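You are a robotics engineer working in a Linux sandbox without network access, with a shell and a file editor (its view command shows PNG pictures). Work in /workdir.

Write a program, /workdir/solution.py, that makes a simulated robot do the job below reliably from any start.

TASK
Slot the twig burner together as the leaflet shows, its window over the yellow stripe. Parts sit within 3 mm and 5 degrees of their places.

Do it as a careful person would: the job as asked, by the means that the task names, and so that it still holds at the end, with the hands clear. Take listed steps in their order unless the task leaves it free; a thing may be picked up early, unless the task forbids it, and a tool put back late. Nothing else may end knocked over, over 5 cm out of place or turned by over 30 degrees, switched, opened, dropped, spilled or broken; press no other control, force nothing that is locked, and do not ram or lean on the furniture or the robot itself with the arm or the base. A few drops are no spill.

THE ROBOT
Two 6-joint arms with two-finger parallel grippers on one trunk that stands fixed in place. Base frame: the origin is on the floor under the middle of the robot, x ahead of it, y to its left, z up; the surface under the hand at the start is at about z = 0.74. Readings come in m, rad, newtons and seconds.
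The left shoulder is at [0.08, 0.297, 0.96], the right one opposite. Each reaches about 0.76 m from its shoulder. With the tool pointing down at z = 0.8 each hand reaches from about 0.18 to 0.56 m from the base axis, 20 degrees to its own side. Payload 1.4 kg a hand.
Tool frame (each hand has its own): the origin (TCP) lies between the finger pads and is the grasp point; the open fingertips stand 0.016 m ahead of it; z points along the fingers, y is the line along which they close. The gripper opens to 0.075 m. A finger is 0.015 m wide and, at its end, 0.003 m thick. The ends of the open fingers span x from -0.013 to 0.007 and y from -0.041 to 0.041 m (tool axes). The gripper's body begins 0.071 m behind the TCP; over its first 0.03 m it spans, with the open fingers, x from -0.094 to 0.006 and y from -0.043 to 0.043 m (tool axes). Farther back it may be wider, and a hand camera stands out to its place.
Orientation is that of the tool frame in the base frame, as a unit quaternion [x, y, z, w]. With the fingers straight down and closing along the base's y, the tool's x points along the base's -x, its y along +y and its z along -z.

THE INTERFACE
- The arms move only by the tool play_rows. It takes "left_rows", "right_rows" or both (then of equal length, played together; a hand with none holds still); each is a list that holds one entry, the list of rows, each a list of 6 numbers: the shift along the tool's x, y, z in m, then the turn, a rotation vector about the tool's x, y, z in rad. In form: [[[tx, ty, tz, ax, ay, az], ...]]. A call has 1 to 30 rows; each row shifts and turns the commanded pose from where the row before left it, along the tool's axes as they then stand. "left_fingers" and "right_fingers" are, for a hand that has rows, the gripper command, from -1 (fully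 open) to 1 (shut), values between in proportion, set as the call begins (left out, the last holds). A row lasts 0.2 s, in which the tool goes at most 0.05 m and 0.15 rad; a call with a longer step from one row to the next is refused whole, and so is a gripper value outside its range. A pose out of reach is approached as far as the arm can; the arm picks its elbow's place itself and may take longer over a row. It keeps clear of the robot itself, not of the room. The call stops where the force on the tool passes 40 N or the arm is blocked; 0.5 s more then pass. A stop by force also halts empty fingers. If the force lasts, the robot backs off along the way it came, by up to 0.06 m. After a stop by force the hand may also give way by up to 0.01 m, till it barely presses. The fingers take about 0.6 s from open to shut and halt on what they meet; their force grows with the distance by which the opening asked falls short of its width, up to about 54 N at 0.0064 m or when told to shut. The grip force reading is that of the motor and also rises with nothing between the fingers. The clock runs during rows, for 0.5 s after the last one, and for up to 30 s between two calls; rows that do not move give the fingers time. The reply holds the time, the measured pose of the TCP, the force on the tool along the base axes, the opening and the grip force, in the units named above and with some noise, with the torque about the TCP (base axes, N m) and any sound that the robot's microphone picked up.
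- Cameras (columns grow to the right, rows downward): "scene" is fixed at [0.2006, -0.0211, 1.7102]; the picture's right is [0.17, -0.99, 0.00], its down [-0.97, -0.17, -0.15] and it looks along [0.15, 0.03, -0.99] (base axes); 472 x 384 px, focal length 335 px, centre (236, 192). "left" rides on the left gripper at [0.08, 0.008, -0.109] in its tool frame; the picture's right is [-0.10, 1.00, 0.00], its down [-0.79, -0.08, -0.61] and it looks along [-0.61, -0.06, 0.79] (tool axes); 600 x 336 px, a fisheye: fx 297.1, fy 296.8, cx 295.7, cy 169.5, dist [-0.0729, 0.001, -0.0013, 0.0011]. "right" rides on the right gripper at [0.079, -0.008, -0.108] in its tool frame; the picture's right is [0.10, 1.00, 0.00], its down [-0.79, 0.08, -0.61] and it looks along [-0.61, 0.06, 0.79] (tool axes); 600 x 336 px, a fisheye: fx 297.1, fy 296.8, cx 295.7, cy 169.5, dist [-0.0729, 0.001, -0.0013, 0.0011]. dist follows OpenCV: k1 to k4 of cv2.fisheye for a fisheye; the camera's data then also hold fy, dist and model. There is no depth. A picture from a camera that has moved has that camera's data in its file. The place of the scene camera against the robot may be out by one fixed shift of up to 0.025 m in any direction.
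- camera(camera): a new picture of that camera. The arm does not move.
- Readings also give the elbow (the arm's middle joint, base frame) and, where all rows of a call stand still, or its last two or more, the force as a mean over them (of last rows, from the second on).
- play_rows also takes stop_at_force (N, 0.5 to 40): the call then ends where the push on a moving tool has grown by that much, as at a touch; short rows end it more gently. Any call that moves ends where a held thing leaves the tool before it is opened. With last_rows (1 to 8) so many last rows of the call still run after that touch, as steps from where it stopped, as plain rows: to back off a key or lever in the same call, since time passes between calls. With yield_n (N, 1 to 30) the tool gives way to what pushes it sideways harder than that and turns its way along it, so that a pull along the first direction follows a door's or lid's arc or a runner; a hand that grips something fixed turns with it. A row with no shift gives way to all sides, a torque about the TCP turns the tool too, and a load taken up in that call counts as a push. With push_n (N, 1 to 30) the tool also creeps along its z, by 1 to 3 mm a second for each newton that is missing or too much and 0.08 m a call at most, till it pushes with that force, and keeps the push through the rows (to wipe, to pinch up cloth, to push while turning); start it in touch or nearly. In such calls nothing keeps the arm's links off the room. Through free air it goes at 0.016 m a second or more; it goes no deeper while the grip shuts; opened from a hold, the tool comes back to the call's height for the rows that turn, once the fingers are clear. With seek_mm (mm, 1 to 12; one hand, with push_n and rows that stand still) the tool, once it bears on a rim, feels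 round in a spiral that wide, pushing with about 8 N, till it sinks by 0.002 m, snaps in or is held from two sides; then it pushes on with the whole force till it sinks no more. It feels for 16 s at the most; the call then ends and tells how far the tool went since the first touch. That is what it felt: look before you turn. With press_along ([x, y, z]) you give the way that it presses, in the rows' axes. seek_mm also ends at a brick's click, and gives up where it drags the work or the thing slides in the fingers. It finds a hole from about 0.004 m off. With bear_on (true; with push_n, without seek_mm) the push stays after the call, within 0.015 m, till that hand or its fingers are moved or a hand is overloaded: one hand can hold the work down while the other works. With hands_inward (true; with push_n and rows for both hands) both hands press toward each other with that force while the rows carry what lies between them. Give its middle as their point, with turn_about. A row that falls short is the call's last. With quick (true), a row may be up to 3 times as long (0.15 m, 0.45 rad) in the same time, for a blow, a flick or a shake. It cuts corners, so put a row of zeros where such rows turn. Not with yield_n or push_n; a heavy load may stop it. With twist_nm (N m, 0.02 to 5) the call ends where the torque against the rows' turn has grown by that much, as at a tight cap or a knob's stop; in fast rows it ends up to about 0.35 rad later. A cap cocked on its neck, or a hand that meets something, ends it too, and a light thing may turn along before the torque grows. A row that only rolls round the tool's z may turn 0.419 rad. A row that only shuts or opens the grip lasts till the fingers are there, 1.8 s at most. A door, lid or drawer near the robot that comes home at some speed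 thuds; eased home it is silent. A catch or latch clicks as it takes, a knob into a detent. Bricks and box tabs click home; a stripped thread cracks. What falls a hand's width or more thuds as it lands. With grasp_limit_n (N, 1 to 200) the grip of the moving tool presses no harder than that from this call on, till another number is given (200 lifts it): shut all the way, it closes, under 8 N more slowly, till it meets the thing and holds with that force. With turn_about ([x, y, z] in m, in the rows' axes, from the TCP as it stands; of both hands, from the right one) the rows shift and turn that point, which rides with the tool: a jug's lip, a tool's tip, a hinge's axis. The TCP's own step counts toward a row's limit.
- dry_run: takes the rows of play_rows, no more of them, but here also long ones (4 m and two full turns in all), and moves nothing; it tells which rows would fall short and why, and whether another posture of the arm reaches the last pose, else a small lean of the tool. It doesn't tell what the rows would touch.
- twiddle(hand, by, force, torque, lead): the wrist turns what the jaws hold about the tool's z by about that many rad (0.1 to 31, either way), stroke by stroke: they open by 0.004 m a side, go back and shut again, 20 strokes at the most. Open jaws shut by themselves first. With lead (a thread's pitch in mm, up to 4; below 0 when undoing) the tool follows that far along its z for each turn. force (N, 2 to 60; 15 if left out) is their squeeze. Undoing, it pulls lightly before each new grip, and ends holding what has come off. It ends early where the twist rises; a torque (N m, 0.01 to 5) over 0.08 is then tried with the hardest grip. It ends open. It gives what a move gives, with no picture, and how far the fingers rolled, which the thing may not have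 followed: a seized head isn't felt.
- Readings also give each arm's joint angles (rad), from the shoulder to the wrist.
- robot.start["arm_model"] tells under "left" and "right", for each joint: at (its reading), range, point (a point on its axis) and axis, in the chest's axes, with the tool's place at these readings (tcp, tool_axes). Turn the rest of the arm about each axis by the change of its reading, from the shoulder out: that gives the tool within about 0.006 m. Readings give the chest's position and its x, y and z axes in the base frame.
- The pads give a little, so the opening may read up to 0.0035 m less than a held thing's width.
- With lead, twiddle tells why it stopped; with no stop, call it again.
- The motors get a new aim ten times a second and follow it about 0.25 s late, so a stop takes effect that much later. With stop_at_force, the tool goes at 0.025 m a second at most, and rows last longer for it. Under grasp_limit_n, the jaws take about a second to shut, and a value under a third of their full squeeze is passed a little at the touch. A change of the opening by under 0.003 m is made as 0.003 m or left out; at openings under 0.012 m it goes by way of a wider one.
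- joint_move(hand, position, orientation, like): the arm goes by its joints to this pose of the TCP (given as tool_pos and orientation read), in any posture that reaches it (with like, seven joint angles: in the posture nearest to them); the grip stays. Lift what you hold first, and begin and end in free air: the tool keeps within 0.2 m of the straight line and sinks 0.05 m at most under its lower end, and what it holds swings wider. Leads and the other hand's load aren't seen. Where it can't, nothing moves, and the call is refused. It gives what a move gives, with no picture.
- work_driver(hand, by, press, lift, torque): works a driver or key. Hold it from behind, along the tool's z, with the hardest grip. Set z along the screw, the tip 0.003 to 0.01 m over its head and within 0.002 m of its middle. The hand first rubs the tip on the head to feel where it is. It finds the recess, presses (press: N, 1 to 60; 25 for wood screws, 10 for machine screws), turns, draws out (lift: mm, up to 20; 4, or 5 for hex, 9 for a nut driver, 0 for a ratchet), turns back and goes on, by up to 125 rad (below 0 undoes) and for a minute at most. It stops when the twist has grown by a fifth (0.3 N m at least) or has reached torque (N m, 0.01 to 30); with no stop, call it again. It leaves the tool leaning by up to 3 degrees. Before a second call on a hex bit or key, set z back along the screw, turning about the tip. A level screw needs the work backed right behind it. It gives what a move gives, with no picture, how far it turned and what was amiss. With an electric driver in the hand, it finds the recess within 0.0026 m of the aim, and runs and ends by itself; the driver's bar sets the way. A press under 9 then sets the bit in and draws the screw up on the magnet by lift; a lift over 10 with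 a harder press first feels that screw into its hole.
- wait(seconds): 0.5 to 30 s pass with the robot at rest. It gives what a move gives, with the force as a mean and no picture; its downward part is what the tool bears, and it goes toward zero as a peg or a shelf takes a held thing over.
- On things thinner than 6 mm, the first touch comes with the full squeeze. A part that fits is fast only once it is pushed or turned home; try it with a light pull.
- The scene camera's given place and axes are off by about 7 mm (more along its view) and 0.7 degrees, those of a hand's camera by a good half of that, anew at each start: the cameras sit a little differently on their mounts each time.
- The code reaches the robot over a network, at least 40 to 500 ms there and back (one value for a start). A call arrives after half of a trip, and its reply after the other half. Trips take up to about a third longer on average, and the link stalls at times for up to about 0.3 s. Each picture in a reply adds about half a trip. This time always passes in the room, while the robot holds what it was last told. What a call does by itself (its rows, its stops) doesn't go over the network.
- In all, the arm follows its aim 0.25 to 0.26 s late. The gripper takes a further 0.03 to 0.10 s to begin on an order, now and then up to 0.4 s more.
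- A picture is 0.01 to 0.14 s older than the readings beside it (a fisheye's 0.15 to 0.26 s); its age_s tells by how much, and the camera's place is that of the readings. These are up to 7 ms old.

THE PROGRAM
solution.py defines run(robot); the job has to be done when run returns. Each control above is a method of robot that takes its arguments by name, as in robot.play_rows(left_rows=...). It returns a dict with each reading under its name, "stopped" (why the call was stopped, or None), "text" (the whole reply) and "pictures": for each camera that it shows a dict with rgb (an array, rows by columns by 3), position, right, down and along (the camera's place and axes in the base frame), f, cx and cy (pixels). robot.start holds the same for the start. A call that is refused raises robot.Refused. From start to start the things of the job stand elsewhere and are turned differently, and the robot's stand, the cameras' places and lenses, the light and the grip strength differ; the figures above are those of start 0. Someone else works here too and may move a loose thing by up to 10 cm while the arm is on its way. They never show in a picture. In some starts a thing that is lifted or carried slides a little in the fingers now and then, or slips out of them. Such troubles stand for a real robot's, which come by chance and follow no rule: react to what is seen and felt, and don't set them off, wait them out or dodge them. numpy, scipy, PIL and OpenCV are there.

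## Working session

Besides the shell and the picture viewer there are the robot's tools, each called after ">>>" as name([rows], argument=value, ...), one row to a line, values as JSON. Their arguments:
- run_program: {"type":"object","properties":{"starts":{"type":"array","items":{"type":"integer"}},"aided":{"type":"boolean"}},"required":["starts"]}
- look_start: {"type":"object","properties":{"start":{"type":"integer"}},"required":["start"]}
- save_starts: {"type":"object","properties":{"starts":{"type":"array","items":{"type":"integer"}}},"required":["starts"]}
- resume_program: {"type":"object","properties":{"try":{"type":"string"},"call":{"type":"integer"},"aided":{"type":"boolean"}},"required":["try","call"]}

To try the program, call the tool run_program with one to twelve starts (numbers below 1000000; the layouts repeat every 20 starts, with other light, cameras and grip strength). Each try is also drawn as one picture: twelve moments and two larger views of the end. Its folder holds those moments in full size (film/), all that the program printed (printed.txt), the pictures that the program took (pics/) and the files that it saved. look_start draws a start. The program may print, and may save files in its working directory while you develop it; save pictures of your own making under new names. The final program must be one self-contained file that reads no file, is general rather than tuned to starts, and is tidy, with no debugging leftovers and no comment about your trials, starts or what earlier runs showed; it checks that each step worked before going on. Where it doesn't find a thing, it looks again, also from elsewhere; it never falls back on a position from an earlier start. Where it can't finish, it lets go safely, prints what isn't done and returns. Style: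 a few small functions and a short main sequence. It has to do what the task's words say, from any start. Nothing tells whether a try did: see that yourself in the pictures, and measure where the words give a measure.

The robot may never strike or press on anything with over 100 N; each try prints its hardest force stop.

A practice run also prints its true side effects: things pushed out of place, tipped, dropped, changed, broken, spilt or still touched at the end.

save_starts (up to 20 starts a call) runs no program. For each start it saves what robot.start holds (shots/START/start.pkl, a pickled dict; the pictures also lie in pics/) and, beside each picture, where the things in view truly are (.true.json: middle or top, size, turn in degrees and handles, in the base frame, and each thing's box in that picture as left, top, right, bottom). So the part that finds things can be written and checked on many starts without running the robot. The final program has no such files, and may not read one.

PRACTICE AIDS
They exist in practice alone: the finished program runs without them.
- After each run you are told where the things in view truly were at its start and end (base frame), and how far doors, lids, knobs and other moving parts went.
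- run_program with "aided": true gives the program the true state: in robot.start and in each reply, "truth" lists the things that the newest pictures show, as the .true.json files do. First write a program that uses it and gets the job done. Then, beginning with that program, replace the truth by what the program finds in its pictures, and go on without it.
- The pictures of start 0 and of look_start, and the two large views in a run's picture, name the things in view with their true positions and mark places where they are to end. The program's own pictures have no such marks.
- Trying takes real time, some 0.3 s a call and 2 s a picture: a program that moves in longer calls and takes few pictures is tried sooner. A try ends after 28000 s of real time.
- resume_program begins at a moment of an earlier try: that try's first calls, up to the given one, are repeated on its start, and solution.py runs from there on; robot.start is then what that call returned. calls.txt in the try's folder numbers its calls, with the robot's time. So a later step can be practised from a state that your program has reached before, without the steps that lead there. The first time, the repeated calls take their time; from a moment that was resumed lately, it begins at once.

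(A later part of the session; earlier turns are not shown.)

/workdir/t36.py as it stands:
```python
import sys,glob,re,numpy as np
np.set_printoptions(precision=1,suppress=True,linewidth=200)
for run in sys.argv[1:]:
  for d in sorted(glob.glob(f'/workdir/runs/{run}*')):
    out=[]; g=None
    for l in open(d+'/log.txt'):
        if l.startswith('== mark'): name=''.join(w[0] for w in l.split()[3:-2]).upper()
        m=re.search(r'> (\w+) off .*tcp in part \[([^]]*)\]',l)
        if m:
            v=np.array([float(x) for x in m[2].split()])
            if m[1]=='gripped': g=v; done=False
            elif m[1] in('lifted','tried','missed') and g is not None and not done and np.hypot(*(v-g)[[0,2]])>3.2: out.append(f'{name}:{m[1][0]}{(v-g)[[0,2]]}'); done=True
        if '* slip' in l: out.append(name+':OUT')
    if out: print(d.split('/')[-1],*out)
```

>>> run_program(starts=[120,121,122,124,125,126,127,128,129,131,132,150])

```text
start 120: the program ran to its end; ended at 732 s after 530 calls; force stops 0; side effects: none; picture: runs/043_start120/film.png
truly, at the start (base frame, m): side plate middle [0.443, 0.311, 0.808], turned -1.0 degrees; side plate middle [0.442, 0.275, 0.808], turned -1.0 degrees; plain plate middle [0.442, 0.239, 0.801], turned -1.0 degrees; window plate middle [0.441, 0.203, 0.801], turned -1.0 degrees; fire grate middle [0.233, -0.049, 0.752], turned -4.0 degrees; firebrick liner middle [0.51, -0.109, 0.803], turned -91.0 degrees; firebrick liner middle [0.509, -0.161, 0.803], turned -91.0 degrees; flue top middle [0.345, -0.19, 0.75], turned 3.0 degrees; lower pot bar middle [0.229, 0.221, 0.762], turned 8.0 degrees; upper pot bar middle [0.235, 0.181, 0.762], turned 8.0 degrees; plate comb middle [0.442, 0.257, 0.756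], turned -91.0 degrees; burner foot plate middle [0.375, 0.075, 0.746], turned -90.0 degrees; bar comb middle [0.232, 0.201, 0.749], turned -82.0 degrees; liner comb middle [0.51, -0.135, 0.752], turned -91.0 degrees; leaflet middle [0.678, 0.067, 0.873], turned -90.0 degrees
truly, at the end (base frame, m): side plate middle [0.375, 0.027, 0.807], turned 0.0 degrees; side plate middle [0.375, 0.123, 0.807], turned 0.0 degrees; plain plate middle [0.423, 0.075, 0.807], turned -90.0 degrees; window plate middle [0.327, 0.075, 0.807], turned -90.0 degrees; fire grate middle [0.375, 0.075, 0.756], turned -90.0 degrees; firebrick liner middle [0.375, 0.111, 0.801], turned -90.0 degrees; firebrick liner middle [0.374, 0.039, 0.801], turned -90.0 degrees; flue top middle [0.375, 0.074, 0.872], turned -90.0 degrees; lower pot bar middle [0.375, 0.075, 0.885], turned 0.0 degrees; upper pot bar middle [0.375, 0.075, 0.885], turned -90.0 degrees; blanket middle [0.419, -0.427, 0.763], its own corners [[0.283, -0.424, 0.741], [0.389, -0.472, 0.741], [0.488, -0.38, 0.745], [0.446, -0.512, 0.741]], 21% lying open; plate comb middle [0.442, 0.257, 0.756], turned -91.0 degrees; bar comb middle [0.231, 0.202, 0.749], turned -82.0 degrees; burner foot plate middle [0.375, 0.075, 0.746], turned -90.0 degrees; liner comb middle [0.509, -0.136, 0.752], turned -91.0 degrees
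calls 530 pics 145 cpu 53

start 121: the program ran to its end; ended at 945 s after 574 calls; force stops 0; side effects: none; picture: runs/043_start121/film.png
truly, at the start (base frame, m): side plate middle [0.437, 0.353, 0.808], turned 9.0 degrees; side plate middle [0.443, 0.317, 0.808], turned 9.0 degrees; plain plate middle [0.448, 0.282, 0.801], turned 9.0 degrees; window plate middle [0.454, 0.246, 0.801], turned 9.0 degrees; fire grate middle [0.236, 0.15, 0.752], turned 139.0 degrees; firebrick liner middle [0.491, -0.005, 0.803], turned -89.0 degrees; firebrick liner middle [0.492, -0.057, 0.803], turned -89.0 degrees; flue top middle [0.299, -0.068, 0.75], turned 114.0 degrees; lower pot bar middle [0.251, 0.342, 0.762], turned 17.0 degrees; upper pot bar middle [0.263, 0.303, 0.762], turned 17.0 degrees; bar comb middle [0.257, 0.323, 0.749], turned -73.0 degrees; burner foot plate middle [0.375, 0.125, 0.746], turned -90.0 degrees; liner comb middle [0.491, -0.031, 0.752], turned -89.0 degrees; plate comb middle [0.445, 0.299, 0.756], turned -81.0 degrees; leaflet middle [0.665, 0.151, 0.873], turned -93.0 degrees
truly, at the end (base frame, m): side plate middle [0.376, 0.077, 0.807], turned 0.0 degrees; side plate middle [0.376, 0.173, 0.807], turned 0.0 degrees; plain plate middle [0.423, 0.125, 0.807], turned -90.0 degrees; window plate middle [0.327, 0.125, 0.807], turned -90.0 degrees; fire grate middle [0.375, 0.125, 0.756], turned 90.0 degrees; firebrick liner middle [0.375, 0.161, 0.801], turned -90.0 degrees; flue top middle [0.375, 0.126, 0.872], turned -90.0 degrees; lower pot bar middle [0.376, 0.126, 0.885], turned 0.0 degrees; upper pot bar middle [0.375, 0.126, 0.885], turned -90.0 degrees; bar comb middle [0.257, 0.323, 0.749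], turned -73.0 degrees; blanket middle [0.419, -0.377, 0.763], its own corners [[0.283, -0.374, 0.741], [0.389, -0.422, 0.741], [0.488, -0.33, 0.745], [0.446, -0.462, 0.741]], 21% lying open; plate comb middle [0.445, 0.3, 0.756], turned -81.0 degrees; burner foot plate middle [0.375, 0.125, 0.746], turned -90.0 degrees
calls 574 pics 155 cpu 59

start 122: the program ran to its end; ended at 669 s after 496 calls; force stops 0; side effects: none; picture: runs/043_start122/film.png
truly, at the start (base frame, m): side plate middle [0.518, 0.262, 0.808], turned -2.0 degrees; side plate middle [0.517, 0.227, 0.808], turned -2.0 degrees; plain plate middle [0.515, 0.191, 0.801], turned -2.0 degrees; window plate middle [0.514, 0.155, 0.801], turned -2.0 degrees; fire grate middle [0.289, 0.133, 0.752], turned -93.0 degrees; firebrick liner middle [0.45, -0.167, 0.803], turned -75.0 degrees; firebrick liner middle [0.463, -0.217, 0.803], turned -75.0 degrees; flue top middle [0.303, -0.238, 0.75], turned -156.0 degrees; lower pot bar middle [0.363, 0.25, 0.762], turned 0.0 degrees; upper pot bar middle [0.363, 0.21, 0.762], turned 0.0 degrees; bar comb middle [0.363, 0.23, 0.749], turned -90.0 degrees; plate comb middle [0.516, 0.209, 0.756], turned -92.0 degrees; burner foot plate middle [0.425, 0.025, 0.746], turned -90.0 degrees; liner comb middle [0.456, -0.192, 0.752], turned -75.0 degrees
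truly, at the end (base frame, m): side plate middle [0.425, -0.023, 0.807], turned 0.0 degrees; side plate middle [0.425, 0.073, 0.807], turned 0.0 degrees; plain plate middle [0.473, 0.025, 0.807], turned -90.0 degrees; window plate middle [0.377, 0.025, 0.807], turned -90.0 degrees; fire grate middle [0.425, 0.025, 0.756], turned -90.0 degrees; firebrick liner middle [0.425, 0.061, 0.801], turned -90.0 degrees; flue top middle [0.425, 0.024, 0.872], turned -90.0 degrees; lower pot bar middle [0.425, 0.024, 0.885], turned 0.0 degrees; upper pot bar middle [0.425, 0.025, 0.885], turned -90.0 degrees; blanket middle [0.469, -0.477, 0.763], its own corners [[0.333, -0.474, 0.741], [0.439, -0.522, 0.741], [0.538, -0.43, 0.745], [0.496, -0.562, 0.741]], 21% lying open; bar comb middle [0.363, 0.231, 0.749], turned -90.0 degrees; liner comb middle [0.456, -0.192, 0.752], turned -75.0 degrees; plate comb middle [0.516, 0.209, 0.756], turned -92.0 degrees
calls 496 pics 140 cpu 53

start 124: the program ran to its end; ended at 404 s after 175 calls; force stops 1, the hardest at 40 N; side effects: none; picture: runs/043_start124/film.png
truly, at the start (base frame, m): side plate middle [0.446, 0.246, 0.808], turned 0.0 degrees; side plate middle [0.446, 0.21, 0.808], turned 0.0 degrees; plain plate middle [0.446, 0.174, 0.801], turned 0.0 degrees; window plate middle [0.446, 0.138, 0.801], turned 0.0 degrees; fire grate middle [0.416, -0.316, 0.752], turned -107.0 degrees; firebrick liner middle [0.424, -0.113, 0.803], turned -70.0 degrees; firebrick liner middle [0.442, -0.162, 0.803], turned -70.0 degrees; flue top middle [0.267, -0.144, 0.75], turned 152.0 degrees; lower pot bar middle [0.298, 0.229, 0.762], turned 2.0 degrees; upper pot bar middle [0.299, 0.189,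 0.762], turned 2.0 degrees; bar comb middle [0.299, 0.209, 0.749], turned -88.0 degrees; plate comb middle [0.446, 0.192, 0.756], turned -90.0 degrees; liner comb middle [0.433, -0.137, 0.752], turned -70.0 degrees; burner foot plate middle [0.375, 0.025, 0.746], turned -90.0 degrees; leaflet middle [0.646, -0.034, 0.873], turned -96.0 degrees; blanket middle [0.419, -0.477, 0.763], its own corners [[0.283, -0.474, 0.741], [0.389, -0.522, 0.741], [0.487, -0.43, 0.745], [0.446, -0.562, 0.741]], 21% lying open
truly, at the end (base frame, m): side plate middle [0.465, 0.244, 0.808], turned 0.0 degrees; side plate middle [0.447, 0.208, 0.808], turned 0.0 degrees; plain plate middle [0.456, 0.172, 0.801], turned 0.0 degrees; window plate middle [0.446, 0.138, 0.801], turned 0.0 degrees; fire grate middle [0.375, 0.026, 0.756], turned -90.0 degrees; firebrick liner middle [0.424, -0.113, 0.803], turned -70.0 degrees; firebrick liner middle [0.442, -0.162, 0.803], turned -70.0 degrees; flue top middle [0.267, -0.144, 0.75], turned 152.0 degrees; lower pot bar middle [0.298, 0.229, 0.762], turned 2.0 degrees; upper pot bar middle [0.299, 0.189, 0.762], turned 2.0 degrees; blanket middle [0.419, -0.477, 0.763], its own corners [[0.283, -0.474, 0.741], [0.389, -0.522, 0.741], [0.487, -0.43, 0.745], [0.446, -0.562, 0.741]], 21% lying open; bar comb middle [0.299, 0.209, 0.749], turned -88.0 degrees; plate comb middle [0.446, 0.192, 0.756], turned -90.0 degrees; liner comb middle [0.433, -0.137, 0.752], turned -70.0 degrees
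Setback: the left liner has fallen and is not to be found.
Setback: no hand reaches both the left liner and its place.
Setback: no hand reaches both the left liner and its place.
Setback: no hand reaches both the left liner and its place.
Not done: the left liner is not in its place.
Not done: the right liner is not in its place.
Not done: the right side plate is not in its place.
Not done: the left side plate is not in its place.
Not done: the plain plate is not in its place.
Not done: the window plate is not in its place.
Not done: the flue top is not in its place.
Not done: the lower pot bar is not in its place.
Not done: the upper pot bar is not in its place.
calls 175 pics 56 cpu 110

start 125: the program ran to its end; ended at 357 s after 210 calls; force stops 0; side effects: none; picture: runs/043_start125/film.png
truly, at the start (base frame, m): side plate middle [0.487, 0.31, 0.808], turned 5.0 degrees; side plate middle [0.49, 0.274, 0.808], turned 5.0 degrees; plain plate middle [0.493, 0.238, 0.801], turned 5.0 degrees; window plate middle [0.496, 0.202, 0.801], turned 5.0 degrees; fire grate middle [0.277, 0.113, 0.752], turned 158.0 degrees; firebrick liner middle [0.52, -0.057, 0.803], turned -104.0 degrees; firebrick liner middle [0.508, -0.107, 0.803], turned -104.0 degrees; flue top middle [0.308, -0.103, 0.75], turned -5.0 degrees; lower pot bar middle [0.35, 0.268, 0.762], turned 0.0 degrees; upper pot bar middle [0.35, 0.228, 0.762], turned 0.0 degrees; bar comb middle [0.35, 0.248, 0.749], turned -90.0 degrees; burner foot plate middle [0.425, 0.075, 0.746], turned -90.0 degrees; plate comb middle [0.491, 0.256, 0.756], turned -85.0 degrees; liner comb middle [0.514, -0.082, 0.752], turned -104.0 degrees; leaflet middle [0.695, 0.075, 0.873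], turned -87.0 degrees
truly, at the end (base frame, m): side plate middle [0.487, 0.31, 0.808], turned 5.0 degrees; side plate middle [0.49, 0.274, 0.808], turned 5.0 degrees; plain plate middle [0.493, 0.238, 0.801], turned 5.0 degrees; window plate middle [0.496, 0.202, 0.801], turned 5.0 degrees; fire grate middle [0.425, 0.075, 0.756], turned -90.0 degrees; firebrick liner middle [0.425, 0.111, 0.801], turned -90.0 degrees; firebrick liner middle [0.44, -0.03, 0.766], turned 180.0 degrees; flue top middle [0.308, -0.103, 0.75], turned -5.0 degrees; lower pot bar middle [0.35, 0.268, 0.762], turned 0.0 degrees; upper pot bar middle [0.35, 0.228, 0.762], turned 0.0 degrees; bar comb middle [0.35, 0.248, 0.749], turned -90.0 degrees; blanket middle [0.469, -0.427, 0.763], its own corners [[0.333, -0.424, 0.741], [0.439, -0.472, 0.741], [0.538, -0.38, 0.745], [0.496, -0.512, 0.741]], 21% lying open; plate comb middle [0.491, 0.256, 0.756], turned -85.0 degrees; burner foot plate middle [0.425, 0.075, 0.746], turned -90.0 degrees
Setback: no hand reaches both the right liner and its place.
Setback: no hand reaches both the right liner and its place.
Setback: no hand reaches both the right liner and its place.
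Setback: no hand reaches both the right liner and its place.
Not done: the right liner is not in its place.
Not done: the right side plate is not in its place.
Not done: the left side plate is not in its place.
Not done: the plain plate is not in its place.
Not done: the window plate is not in its place.
Not done: the flue top is not in its place.
Not done: the lower pot bar is not in its place.
Not done: the upper pot bar is not in its place.
calls 210 pics 55 cpu 51

start 126: the program ran to its end; ended at 694 s after 525 calls; force stops 0; side effects: none; picture: runs/043_start126/film.png
truly, at the start (base frame, m): side plate middle [0.526, 0.248, 0.808], turned 11.0 degrees; side plate middle [0.533, 0.213, 0.808], turned 11.0 degrees; plain plate middle [0.539, 0.177, 0.801], turned 11.0 degrees; window plate middle [0.546, 0.142, 0.801], turned 11.0 degrees; fire grate middle [0.364, -0.321, 0.752], turned -9.0 degrees; firebrick liner middle [0.546, -0.1, 0.803], turned -75.0 degrees; firebrick liner middle [0.559, -0.151, 0.803], turned -75.0 degrees; flue top middle [0.491, -0.276, 0.75], turned 171.0 degrees; lower pot bar middle [0.319, 0.203, 0.762], turned -22.0 degrees; upper pot bar middle [0.304, 0.166, 0.762], turned -22.0 degrees; blanket middle [0.469, -0.477, 0.763], its own corners [[0.333, -0.474, 0.741], [0.439, -0.522, 0.741], [0.537, -0.43, 0.745], [0.496, -0.562, 0.741]], 21% lying open; bar comb middle [0.312, 0.184, 0.749], turned -112.0 degrees
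truly, at the end (base frame, m): side plate middle [0.426, -0.023, 0.807], turned 0.0 degrees; side plate middle [0.425, 0.073, 0.807], turned 0.0 degrees; plain plate middle [0.473, 0.025, 0.807], turned -90.0 degrees; window plate middle [0.377, 0.025, 0.807], turned -90.0 degrees; fire grate middle [0.425, 0.025, 0.756], turned -90.0 degrees; firebrick liner middle [0.425, 0.061, 0.801], turned -90.0 degrees; flue top middle [0.425, 0.024, 0.872], turned 90.0 degrees; lower pot bar middle [0.425, 0.025, 0.885], turned 0.0 degrees; upper pot bar middle [0.425, 0.025, 0.885], turned -90.0 degrees; blanket middle [0.469, -0.477, 0.763], its own corners [[0.333, -0.474, 0.741], [0.439, -0.522, 0.741], [0.537, -0.43, 0.745], [0.496, -0.562, 0.741]], 21% lying open; bar comb middle [0.312, 0.184, 0.749], turned -113.0 degrees; plate comb middle [0.536, 0.196, 0.756], turned -80.0 degrees
calls 525 pics 147 cpu 54

start 127: the program ran to its end; ended at 1128 s after 700 calls; force stops 0; side effects: none; picture: runs/043_start127/film.png
truly, at the start (base frame, m): side plate middle [0.561, 0.246, 0.808], turned 6.0 degrees; side plate middle [0.565, 0.21, 0.808], turned 6.0 degrees; plain plate middle [0.569, 0.174, 0.801], turned 6.0 degrees; window plate middle [0.573, 0.138, 0.801], turned 6.0 degrees; fire grate middle [0.397, -0.112, 0.752], turned 178.0 degrees; firebrick liner middle [0.567, -0.186, 0.803], turned -99.0 degrees; firebrick liner middle [0.559, -0.238, 0.803], turned -99.0 degrees; flue top middle [0.415, -0.283, 0.75], turned 178.0 degrees; lower pot bar middle [0.408, 0.186, 0.762], turned 0.0 degrees; upper pot bar middle [0.408, 0.146, 0.762], turned 0.0 degrees; bar comb middle [0.408, 0.166, 0.749], turned -90.0 degrees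; burner foot plate middle [0.475, 0.025, 0.746], turned -90.0 degrees; plate comb middle [0.567, 0.192, 0.756], turned -84.0 degrees; liner comb middle [0.563, -0.212, 0.752], turned -99.0 degrees
truly, at the end (base frame, m): side plate middle [0.476, -0.023, 0.807], turned 0.0 degrees; side plate middle [0.475, 0.073, 0.807], turned 0.0 degrees; plain plate middle [0.523, 0.025, 0.807], turned -90.0 degrees; window plate middle [0.428, 0.025, 0.807], turned -90.0 degrees; fire grate middle [0.476, 0.025, 0.756], turned -90.0 degrees; firebrick liner middle [0.475, 0.061, 0.801], turned -90.0 degrees; firebrick liner middle [0.475, -0.011, 0.801], turned -90.0 degrees; flue top middle [0.476, 0.024, 0.872], turned -90.0 degrees; lower pot bar middle [0.476, 0.024, 0.885], turned 0.0 degrees; upper pot bar middle [0.476, 0.025, 0.885], turned 90.0 degrees; blanket middle [0.519, -0.477, 0.763], its own corners [[0.383, -0.474, 0.741], [0.489, -0.522, 0.741], [0.588, -0.43, 0.745], [0.546, -0.562, 0.741]], 21% lying open; bar comb middle [0.407, 0.161, 0.749], turned -90.0 degrees; liner comb middle [0.562, -0.213, 0.752], turned -99.0 degrees; plate comb middle [0.566, 0.195, 0.756], turned -84.0 degrees
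calls 700 pics 189 cpu 63

start 128: the program ran to its end; ended at 654 s after 493 calls; force stops 0; side effects: none; picture: runs/043_start128/film.png
truly, at the start (base frame, m): side plate middle [0.474, 0.302, 0.808], turned 12.0 degrees; side plate middle [0.482, 0.266, 0.808], turned 12.0 degrees; plain plate middle [0.489, 0.231, 0.801], turned 12.0 degrees; window plate middle [0.497, 0.196, 0.801], turned 12.0 degrees; fire grate middle [0.278, -0.065, 0.752], turned 5.0 degrees; firebrick liner middle [0.544, -0.094, 0.803], turned -83.0 degrees; firebrick liner middle [0.551, -0.146, 0.803], turned -83.0 degrees; flue top middle [0.329, -0.221, 0.75], turned -23.0 degrees; lower pot bar middle [0.326, 0.312, 0.762], turned 0.0 degrees; upper pot bar middle [0.326, 0.272, 0.762], turned 0.0 degrees; blanket middle [0.469, -0.427, 0.763], its own corners [[0.333, -0.424, 0.741], [0.439, -0.472, 0.741], [0.538, -0.38, 0.745], [0.496, -0.512, 0.741]], 21% lying open; bar comb middle [0.326, 0.292, 0.749], turned -90.0 degrees; plate comb middle [0.485, 0.249, 0.756], turned -78.0 degrees; burner foot plate middle [0.425, 0.075, 0.746], turned -90.0 degrees; liner comb middle [0.547, -0.12, 0.752], turned -83.0 degrees
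truly, at the end (base frame, m): side plate middle [0.425, 0.027, 0.807], turned 0.0 degrees; side plate middle [0.425, 0.123, 0.807], turned 0.0 degrees; plain plate middle [0.474, 0.076, 0.807], turned -90.0 degrees; window plate middle [0.378, 0.075, 0.807], turned -90.0 degrees; fire grate middle [0.425, 0.076, 0.756], turned 90.0 degrees; firebrick liner middle [0.425, 0.111, 0.801], turned -90.0 degrees; flue top middle [0.425, 0.075, 0.872], turned -90.0 degrees; lower pot bar middle [0.425, 0.076, 0.885], turned 0.0 degrees; upper pot bar middle [0.425, 0.076, 0.885], turned -90.0 degrees; bar comb middle [0.326, 0.292, 0.749], turned -90.0 degrees; blanket middle [0.469, -0.427, 0.763], its own corners [[0.333, -0.424, 0.741], [0.439, -0.472, 0.741], [0.538, -0.38, 0.745], [0.496, -0.512, 0.741]], 21% lying open; plate comb middle [0.485, 0.249, 0.756], turned -78.0 degrees; burner foot plate middle [0.425, 0.075, 0.746], turned -90.0 degrees
calls 493 pics 140 cpu 55

start 129: the program ran to its end; ended at 718 s after 553 calls; force stops 0; side effects: none; picture: runs/043_start129/film.png
truly, at the start (base frame, m): side plate middle [0.503, 0.245, 0.808], turned 8.0 degrees; side plate middle [0.508, 0.21, 0.808], turned 8.0 degrees; plain plate middle [0.513, 0.174, 0.801], turned 8.0 degrees; window plate middle [0.518, 0.138, 0.801], turned 8.0 degrees; fire grate middle [0.383, -0.124, 0.752], turned -12.0 degrees; firebrick liner middle [0.503, -0.158, 0.803], turned -102.0 degrees; firebrick liner middle [0.492, -0.209, 0.803], turned -102.0 degrees; flue top middle [0.339, -0.282, 0.75], turned 8.0 degrees; lower pot bar middle [0.289, 0.2, 0.762], turned -8.0 degrees; upper pot bar middle [0.284, 0.16, 0.762], turned -8.0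 degrees; bar comb middle [0.286, 0.18, 0.749], turned -98.0 degrees; plate comb middle [0.511, 0.192, 0.756], turned -82.0 degrees; blanket middle [0.469, -0.477, 0.763], its own corners [[0.333, -0.474, 0.741], [0.439, -0.522, 0.741], [0.538, -0.43, 0.745], [0.496, -0.562, 0.741]], 21% lying open; burner foot plate middle [0.425, 0.025, 0.746], turned -90.0 degrees; liner comb middle [0.497, -0.184, 0.752], turned -102.0 degrees; leaflet middle [0.704, 0.064, 0.873], turned -90.0 degrees
truly, at the end (base frame, m): side plate middle [0.426, -0.023, 0.807], turned 0.0 degrees; side plate middle [0.425, 0.073, 0.807], turned 0.0 degrees; plain plate middle [0.473, 0.025, 0.807], turned -90.0 degrees; window plate middle [0.377, 0.025, 0.807], turned -90.0 degrees; fire grate middle [0.425, 0.026, 0.756], turned -90.0 degrees; firebrick liner middle [0.425, 0.062, 0.801], turned -90.0 degrees; flue top middle [0.426, 0.025, 0.872], turned 90.0 degrees; lower pot bar middle [0.426, 0.025, 0.885], turned 0.0 degrees; upper pot bar middle [0.426, 0.025, 0.885], turned -90.0 degrees; blanket middle [0.469, -0.477, 0.763], its own corners [[0.333, -0.474, 0.741], [0.439, -0.522, 0.741], [0.538, -0.43, 0.745], [0.496, -0.562, 0.741]], 21% lying open; bar comb middle [0.286, 0.182, 0.749], turned -98.0 degrees; plate comb middle [0.511, 0.193, 0.756], turned -82.0 degrees; liner comb middle [0.497, -0.185, 0.752], turned -101.0 degrees
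calls 553 pics 156 cpu 59

start 131: the program ran to its end; ended at 725 s after 508 calls; force stops 0; side effects: none; picture: runs/043_start131/film.png
truly, at the start (base frame, m): side plate middle [0.495, 0.295, 0.808], turned 6.0 degrees; side plate middle [0.499, 0.259, 0.808], turned 6.0 degrees; plain plate middle [0.503, 0.224, 0.801], turned 6.0 degrees; window plate middle [0.507, 0.188, 0.801], turned 6.0 degrees; fire grate middle [0.492, -0.234, 0.752], turned -169.0 degrees; firebrick liner middle [0.525, -0.043, 0.803], turned -93.0 degrees; firebrick liner middle [0.522, -0.095, 0.803], turned -93.0 degrees; flue top middle [0.306, -0.119, 0.75], turned -114.0 degrees; lower pot bar middle [0.297, 0.277, 0.762], turned 17.0 degrees; upper pot bar middle [0.309, 0.238, 0.762], turned 17.0 degrees; burner foot plate middle [0.425, 0.075, 0.746], turned -90.0 degrees; liner comb middle [0.524, -0.069, 0.752], turned -93.0 degrees; bar comb middle [0.303, 0.258, 0.749], turned -73.0 degrees; plate comb middle [0.501, 0.242, 0.756], turned -84.0 degrees
truly, at the end (base frame, m): side plate middle [0.425, 0.027, 0.807], turned 0.0 degrees; side plate middle [0.424, 0.123, 0.807], turned 0.0 degrees; plain plate middle [0.473, 0.075, 0.807], turned -90.0 degrees; window plate middle [0.377, 0.075, 0.807], turned -90.0 degrees; fire grate middle [0.425, 0.075, 0.756], turned 90.0 degrees; firebrick liner middle [0.425, 0.111, 0.801], turned -90.0 degrees; firebrick liner middle [0.424, 0.039, 0.801], turned -90.0 degrees; flue top middle [0.425, 0.075, 0.872], turned -90.0 degrees; lower pot bar middle [0.424, 0.075, 0.885], turned 0.0 degrees; upper pot bar middle [0.424, 0.075, 0.885], turned -90.0 degrees; bar comb middle [0.303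, 0.259, 0.749], turned -73.0 degrees; blanket middle [0.469, -0.427, 0.763], its own corners [[0.333, -0.424, 0.741], [0.439, -0.472, 0.741], [0.538, -0.38, 0.745], [0.496, -0.512, 0.741]], 21% lying open; plate comb middle [0.501, 0.242, 0.756], turned -84.0 degrees; burner foot plate middle [0.425, 0.075, 0.746], turned -90.0 degrees
calls 508 pics 142 cpu 55

start 132: the program ran to its end; ended at 1856 s after 1047 calls; force stops 0; side effects: camp comb tipped; camp front on the floor; picture: runs/043_start132/film.png
truly, at the start (base frame, m): side plate middle [0.483, 0.3, 0.808], turned 9.0 degrees; side plate middle [0.488, 0.265, 0.808], turned 9.0 degrees; plain plate middle [0.494, 0.229, 0.801], turned 9.0 degrees; window plate middle [0.5, 0.194, 0.801], turned 9.0 degrees; fire grate middle [0.278, 0.105, 0.752], turned 83.0 degrees; firebrick liner middle [0.526, -0.068, 0.803], turned -94.0 degrees; firebrick liner middle [0.523, -0.12, 0.803], turned -94.0 degrees; flue top middle [0.37, -0.114, 0.75], turned -115.0 degrees; lower pot bar middle [0.318, 0.233, 0.762], turned -7.0 degrees; upper pot bar middle [0.313, 0.194, 0.762], turned -7.0 degrees; bar comb middle [0.315, 0.213, 0.749], turned -97.0 degrees; blanket middle [0.469, -0.427, 0.763], its own corners [[0.333, -0.424, 0.741], [0.439, -0.472, 0.741], [0.538, -0.38, 0.745], [0.496, -0.512, 0.741]], 21% lying open; plate comb middle [0.491, 0.247, 0.756], turned -81.0 degrees; burner foot plate middle [0.425, 0.075, 0.746], turned -90.0 degrees; liner comb middle [0.524, -0.094, 0.752], turned -94.0 degrees
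truly, at the end (base frame, m): side plate middle [0.425, 0.025, 0.807], turned -1.0 degrees; side plate middle [0.427, 0.12, 0.807], turned -1.0 degrees; plain plate middle [0.474, 0.071, 0.807], turned -91.0 degrees; window plate middle [0.75, 0.717, 0.001], turned 98.0 degrees; fire grate middle [0.426, 0.073, 0.756], turned -91.0 degrees; firebrick liner middle [0.427, 0.109, 0.801], turned -91.0 degrees; firebrick liner middle [0.426, 0.036, 0.801], turned -91.0 degrees; flue top middle [0.37, -0.114, 0.75], turned -115.0 degrees; lower pot bar middle [0.311, 0.235, 0.763], turned -7.0 degrees; upper pot bar middle [0.312, 0.194, 0.762], turned -7.0 degrees; blanket middle [0.469, -0.427, 0.763], its own corners [[0.333, -0.424, 0.741], [0.439, -0.472, 0.741], [0.538, -0.38, 0.745], [0.496, -0.512, 0.741]], 21% lying open; bar comb middle [0.314, 0.214, 0.749], turned -97.0 degrees; plate comb middle [0.529, 0.3, 0.756], turned 175.0 degrees; burner foot plate middle [0.426, 0.073, 0.746], turned -91.0 degrees; liner comb middle [0.523, -0.1, 0.752], turned -93.0 degrees
Setback: the plain plate does not go in.
Setback: the window plate does not go in.
Setback: the window plate has fallen and is not to be found.
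Setback: the window plate has fallen and is not to be found.
Not done: the window plate is not in its place.
Not done: the flue top is not in its place.
Not done: the lower pot bar is not in its place.
Not done: the upper pot bar is not in its place.
calls 1047 pics 234 cpu 234

start 150: the program ran to its end; ended at 871 s after 622 calls; force stops 0; side effects: none; picture: runs/043_start150/film.png
truly, at the start (base frame, m): side plate middle [0.525, 0.299, 0.808], turned 2.0 degrees; side plate middle [0.527, 0.263, 0.808], turned 2.0 degrees; plain plate middle [0.528, 0.228, 0.801], turned 2.0 degrees; window plate middle [0.53, 0.192, 0.801], turned 2.0 degrees; fire grate middle [0.596, -0.19, 0.752], turned -113.0 degrees; firebrick liner middle [0.609, -0.053, 0.803], turned -88.0 degrees; firebrick liner middle [0.611, -0.105, 0.803], turned -88.0 degrees; flue top middle [0.43, -0.228, 0.75], turned 116.0 degrees; lower pot bar middle [0.332, 0.232, 0.762], turned -4.0 degrees; upper pot bar middle [0.329, 0.192, 0.762], turned -4.0 degrees; blanket middle [0.519, -0.427, 0.763], its own corners [[0.383, -0.424, 0.741], [0.489, -0.472, 0.741], [0.587, -0.38, 0.745], [0.546, -0.512, 0.741]], 21% lying open; bar comb middle [0.331, 0.212, 0.749], turned -94.0 degrees
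truly, at the end (base frame, m): side plate middle [0.475, 0.027, 0.807], turned 0.0 degrees; side plate middle [0.474, 0.123, 0.807], turned 0.0 degrees; plain plate middle [0.523, 0.075, 0.807], turned -89.0 degrees; window plate middle [0.427, 0.075, 0.807], turned -89.0 degrees; fire grate middle [0.474, 0.075, 0.756], turned -90.0 degrees; firebrick liner middle [0.475, 0.111, 0.801], turned -90.0 degrees; firebrick liner middle [0.475, 0.039, 0.801], turned -90.0 degrees; flue top middle [0.475, 0.076, 0.872], turned 90.0 degrees; lower pot bar middle [0.475, 0.075, 0.885], turned 0.0 degrees; upper pot bar middle [0.475, 0.075, 0.885], turned -90.0 degrees; bar comb middle [0.33, 0.213, 0.749], turned -94.0 degrees; blanket middle [0.519, -0.427, 0.763], its own corners [[0.383, -0.424, 0.741], [0.489, -0.472, 0.741], [0.587, -0.38, 0.745], [0.546, -0.512, 0.741]], 21% lying open; plate comb middle [0.527, 0.246, 0.756], turned -88.0 degrees
calls 622 pics 158 cpu 56
```

```bash
cd /workdir; ./sm 043 | sed 's/ tops\[[^]]*\]//g; s/@[0-9]*//g' | cut -c1-500; python3 t36.py 043
```

```text
043_start120  |FG r15L11 |LL r25x |RL r15 |RSP l15 |LSP l15x |PP l25 |WP l15 |FT r20 |LPB l0 |UPB l0/-30
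043_start121  |FG  S:s0.52 l-15 |LL l25 |RL r20 |RSP l15xx |LSP l15 |PP l20x |WP l15 |FT l15 |LPB l0/35 |UPB l5/35
043_start122  |FG l0 |LL r20 |RL r15x |RSP l15 |LSP l15 |PP l40 |WP l20 |FT r15 |LPB l15 |UPB l20/20
043_start124  !16 joint 4 at its end (1 is a  S:l0.2  S:r0.3  |FG r15x |LL  S:s0.31  S:l0.32  * setback the left liner has fallen and is not to be found  |LL  !159 the force on the tool pass  !160 play_rows stops so far: 1, the hardest at 40 N  * setback no hand reaches both the left liner and its place  |LL  * setback no hand reaches both the left liner and its place  !170 play_rows stops so far: 1, the hardest at 40 N  |LL  * setback no hand reaches both the left liner and its place 
043_start125  |FG l15 !28 the held thing left the to  * slip fire grate [265.8 117.9 769.3]  S:s0.49 l20xx |LL l35 |RL r15 !178 the held thing left the to  * slip right liner [434.4   4.4 780. ]  * setback no hand reaches both the right liner and its place  |RL  * setback no hand reaches both the right liner and its place  |RL  * setback no hand reaches both the right liner and its place  |RL  * setback no hand reaches both the right liner and its place 
043_start126  |FG r15 |LL r25 |RL r25 |RSP l15 |LSP l15 |PP l40 !251 the held thing left the to  * slip plain plate [537.7 182.8 785.2] l40 |WP l20 |FT r20 |LPB l15 |UPB l25/20
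043_start127  |FG  S:s0.54 l15 |LL r30 |RL r15 |RSP l25x |LSP l20 |PP l55/-12xx |WP l25 |FT r30 |LPB l20 |UPB r35/-40
043_start128  |FG l15 |LL r35 |RL r20x |RSP l15 |LSP l15 |PP l40 |WP l20 |FT r30 |LPB l15 |UPB l20/20
043_start129  |FG r15 |LL r20 |RL r15 |RSP l15 !156 the held thing left the to  * slip right side plate [492.3 253.  784.7] l15 |LSP l15 |PP l35 |WP l15x |FT r20 |LPB l15/35 |UPB l15/20
043_start131  |FG r20 |LL r35x |RL r20 |RSP l15 |LSP l15 |PP l35 |WP l20 |FT l5 |LPB l10 |UPB l15/20
043_start132  |FG r20 |LL r30x |RL r15 |RSP l15 |LSP l15 |PP l35xxxxx * setback the plain plate does not go in  !569 joint 4 at its end (1 is a x |PP l35 |WP l15xxxxx * setback the window plate does not go in  S:s0.28  S:r0.32  S:s0.28  S:r0.28  S:s0.28  S:r0.27  S:r0.22  S:r0.23  S:r0.32  S:s0.28  S:r0.32  S:s0.28  S:r0.27  S:r0.23  S:r0.3  !977 play_rows heard: thud, thud  |WP  * setback the window plate has fallen and is not to be found  |WP  !1029 the arm would meet the rob  * setback the wi
043_start150  |FG r30L11xx |LL r45xx |RL r40 |RSP l20 |LSP l15 |PP l60/-12 |WP l30 |FT r40x |LPB l15 |UPB l30/20
043_start125 FG:OUT RL:OUT
043_start126 PP:OUT
043_start128 RL:m[ 3.3 11.9]
043_start129 RSP:OUT
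043_start132 PP:m[-2.2 -6.4] WP:m[-1.3 -3.4]
```

```bash
cd /workdir && ls && wc -l src/*.py && ./sm 043
```

```text
bs.py
build.py
cal.pkl
dev.py
devtail.py
e1.py
e2.py
e3.py
e4.py
e5.py
e6.py
e7.py
e8.py
e9.py
ed.py
exp1.py
exp2.py
exp3.py
exp4.py
exp5.py
exp6.py
exp_motion.py
fa
footfits.pkl
fs.py
geo0.py
lay.py
lay_t.py
lg
lib0.py
names.py
pics
plot.py
rect.py
res.py
res2.py
res3.py
res4.py
runs
shots
show.py
sm
solution.py
src
src_026
src_028
src_032
src_034b
st.py
start0
t1.py
t10.py
t11.py
t12.py
t13.py
t14.py
t15.py
t16.py
t17.py
t18.py
t19.py
t2.py
t20.py
t21.py
t22.py
t23.py
t24.py
t25.py
t26.py
t27.py
t28.py
t29.py
t3.py
t30.py
t31.py
t32.py
t33.py
t34.py
t35.py
t36.py
t4.py
t5.py
t6.py
t7.py
t8.py
t9.py
view
zoom.py
   79 src/00_head.py
   72 src/10_shape.py
   62 src/15_parts.py
  110 src/20_picture.py
   98 src/30_belief.py
   74 src/35_part.py
  205 src/40_arm.py
  169 src/50_bench.py
   91 src/55_search.py
  161 src/60_plan.py
  195 src/65_fitting.py
  358 src/70_job.py
 1674 total
043_start120  |FG@13 r15L11 |LL@52 r25x |RL@112 r15 |RSP@162 l15 |LSP@207 l15x tops[ 36. -36.6] |PP@277 l25 |WP@341 l15 tops[ 37. -36.] |FT@395 r20 |LPB@445 l0 |UPB@482 l0/-30
043_start121  |FG@13  S:s0.52 l-15 |LL@59 l25 |RL@106 r20 |RSP@157 l15xx |LSP@242 l15 tops[ 36.3 -36.5] |PP@291 l20x |WP@385 l15 tops[ 36.1 -36.8] |FT@448 l15 |LPB@490 l0/35 |UPB@527 l5/35
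043_start122  |FG@13 l0 |LL@55 r20 |RL@102 r15x |RSP@158 l15 |LSP@208 l15 tops[ 36.3 -36. ] |PP@263 l40 |WP@320 l20 tops[ 36.3 -36.1] |FT@375 r15 |LPB@411 l15 |UPB@449 l20/20
043_start124  !16 joint 4 at its end (1 is a  S:l0.2  S:r0.3  |FG@32 r15x |LL@91  S:s0.31  S:l0.32  * setback the left liner has fallen and is not to be found  |LL@148  !159 the force on the tool pass  !160 play_rows stops so far: 1, the hardest at 40 N  * setback no hand reaches both the left liner and its place  |LL@169  * setback no hand reaches both the left liner and its place  !170 play_rows stops so far: 1, the hardest at 40 N  |LL@175  * setback no hand reaches both the left liner and its place 
043_start125  |FG@13 l15 !28 the held thing left the to  * slip fire grate [265.8 117.9 769.3]  S:s0.49 l20xx |LL@108 l35 |RL@160 r15 !178 the held thing left the to  * slip right liner [434.4   4.4 780. ]  * setback no hand reaches both the right liner and its place  |RL@198  * setback no hand reaches both the right liner and its place  |RL@204  * setback no hand reaches both the right liner and its place  |RL@210  * setback no hand reaches both the right liner and its place 
043_start126  |FG@13 r15 |LL@52 r25 |RL@96 r25 |RSP@143 l15 |LSP@186 l15 tops[ 36.6 -35.7] |PP@238 l40 !251 the held thing left the to  * slip plain plate [537.7 182.8 785.2] l40 |WP@330 l20 tops[ 36.4 -36. ] |FT@393 r20 |LPB@448 l15 |UPB@483 l25/20
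043_start127  |FG@13  S:s0.54 l15 |LL@58 r30 |RL@104 r15 |RSP@151 l25x |LSP@208 l20 tops[ 36.3 -36.1] |PP@255 l55/-12xx |WP@482 l25 tops[ 36.3 -36.5] |FT@552 r30 |LPB@614 l20 |UPB@655 r35/-40
043_start128  |FG@13 l15 |LL@50 r35 |RL@96 r20x |RSP@149 l15 |LSP@198 l15 tops[ 36.7 -35.9] |PP@248 l40 |WP@313 l20 tops[ 36.3 -36.2] |FT@375 r30 |LPB@417 l15 |UPB@450 l20/20
043_start129  |FG@12 r15 |LL@51 r20 |RL@95 r15 |RSP@141 l15 !156 the held thing left the to  * slip right side plate [492.3 253.  784.7] l15 |LSP@207 l15 tops[ 36.5 -36.3] |PP@257 l35 |WP@321 l15x tops[ 37.4 -35.7] |FT@426 r20 |LPB@473 l15/35 |UPB@510 l15/20
043_start131  |FG@13 r20 |LL@55 r35x |RL@112 r20 |RSP@158 l15 |LSP@200 l15 tops[ 36.2 -36.1] |PP@250 l35 |WP@313 l20 tops[ 36.5 -36.2] |FT@379 l5 |LPB@425 l10 |UPB@460 l15/20
043_start132  |FG@12 r20 |LL@56 r30x |RL@117 r15 |RSP@171 l15 |LSP@216 l15 tops[ 36.8 -36. ] |PP@264 l35xxxxx * setback the plain plate does not go in  !569 joint 4 at its end (1 is a x tops[ 36.3 -36.2] |PP@615 l35 |WP@680 l15xxxxx * setback the window plate does not go in  S:s0.28  S:r0.32  S:s0.28  S:r0.28  S:s0.28  S:r0.27  S:r0.22  S:r0.23  S:r0.32  S:s0.28  S:r0.32  S:s0.28  S:r0.27  S:r0.23  S:r0.3  !977 play_rows heard: thud, thud  |WP@986  * setback the window plate has fallen and is not to be found  |WP@1017  !1029 the arm would meet the rob  * setback the window plate has fallen and is not to be found 
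043_start150  |FG@12 r30L11xx |LL@96 r45xx |RL@174 r40 |RSP@219 l20 |LSP@263 l15 tops[ 36.5 -36. ] |PP@312 l60/-12 |WP@384 l30 tops[ 36.5 -36.5] |FT@456 r40x |LPB@537 l15 |UPB@574 l30/20
```

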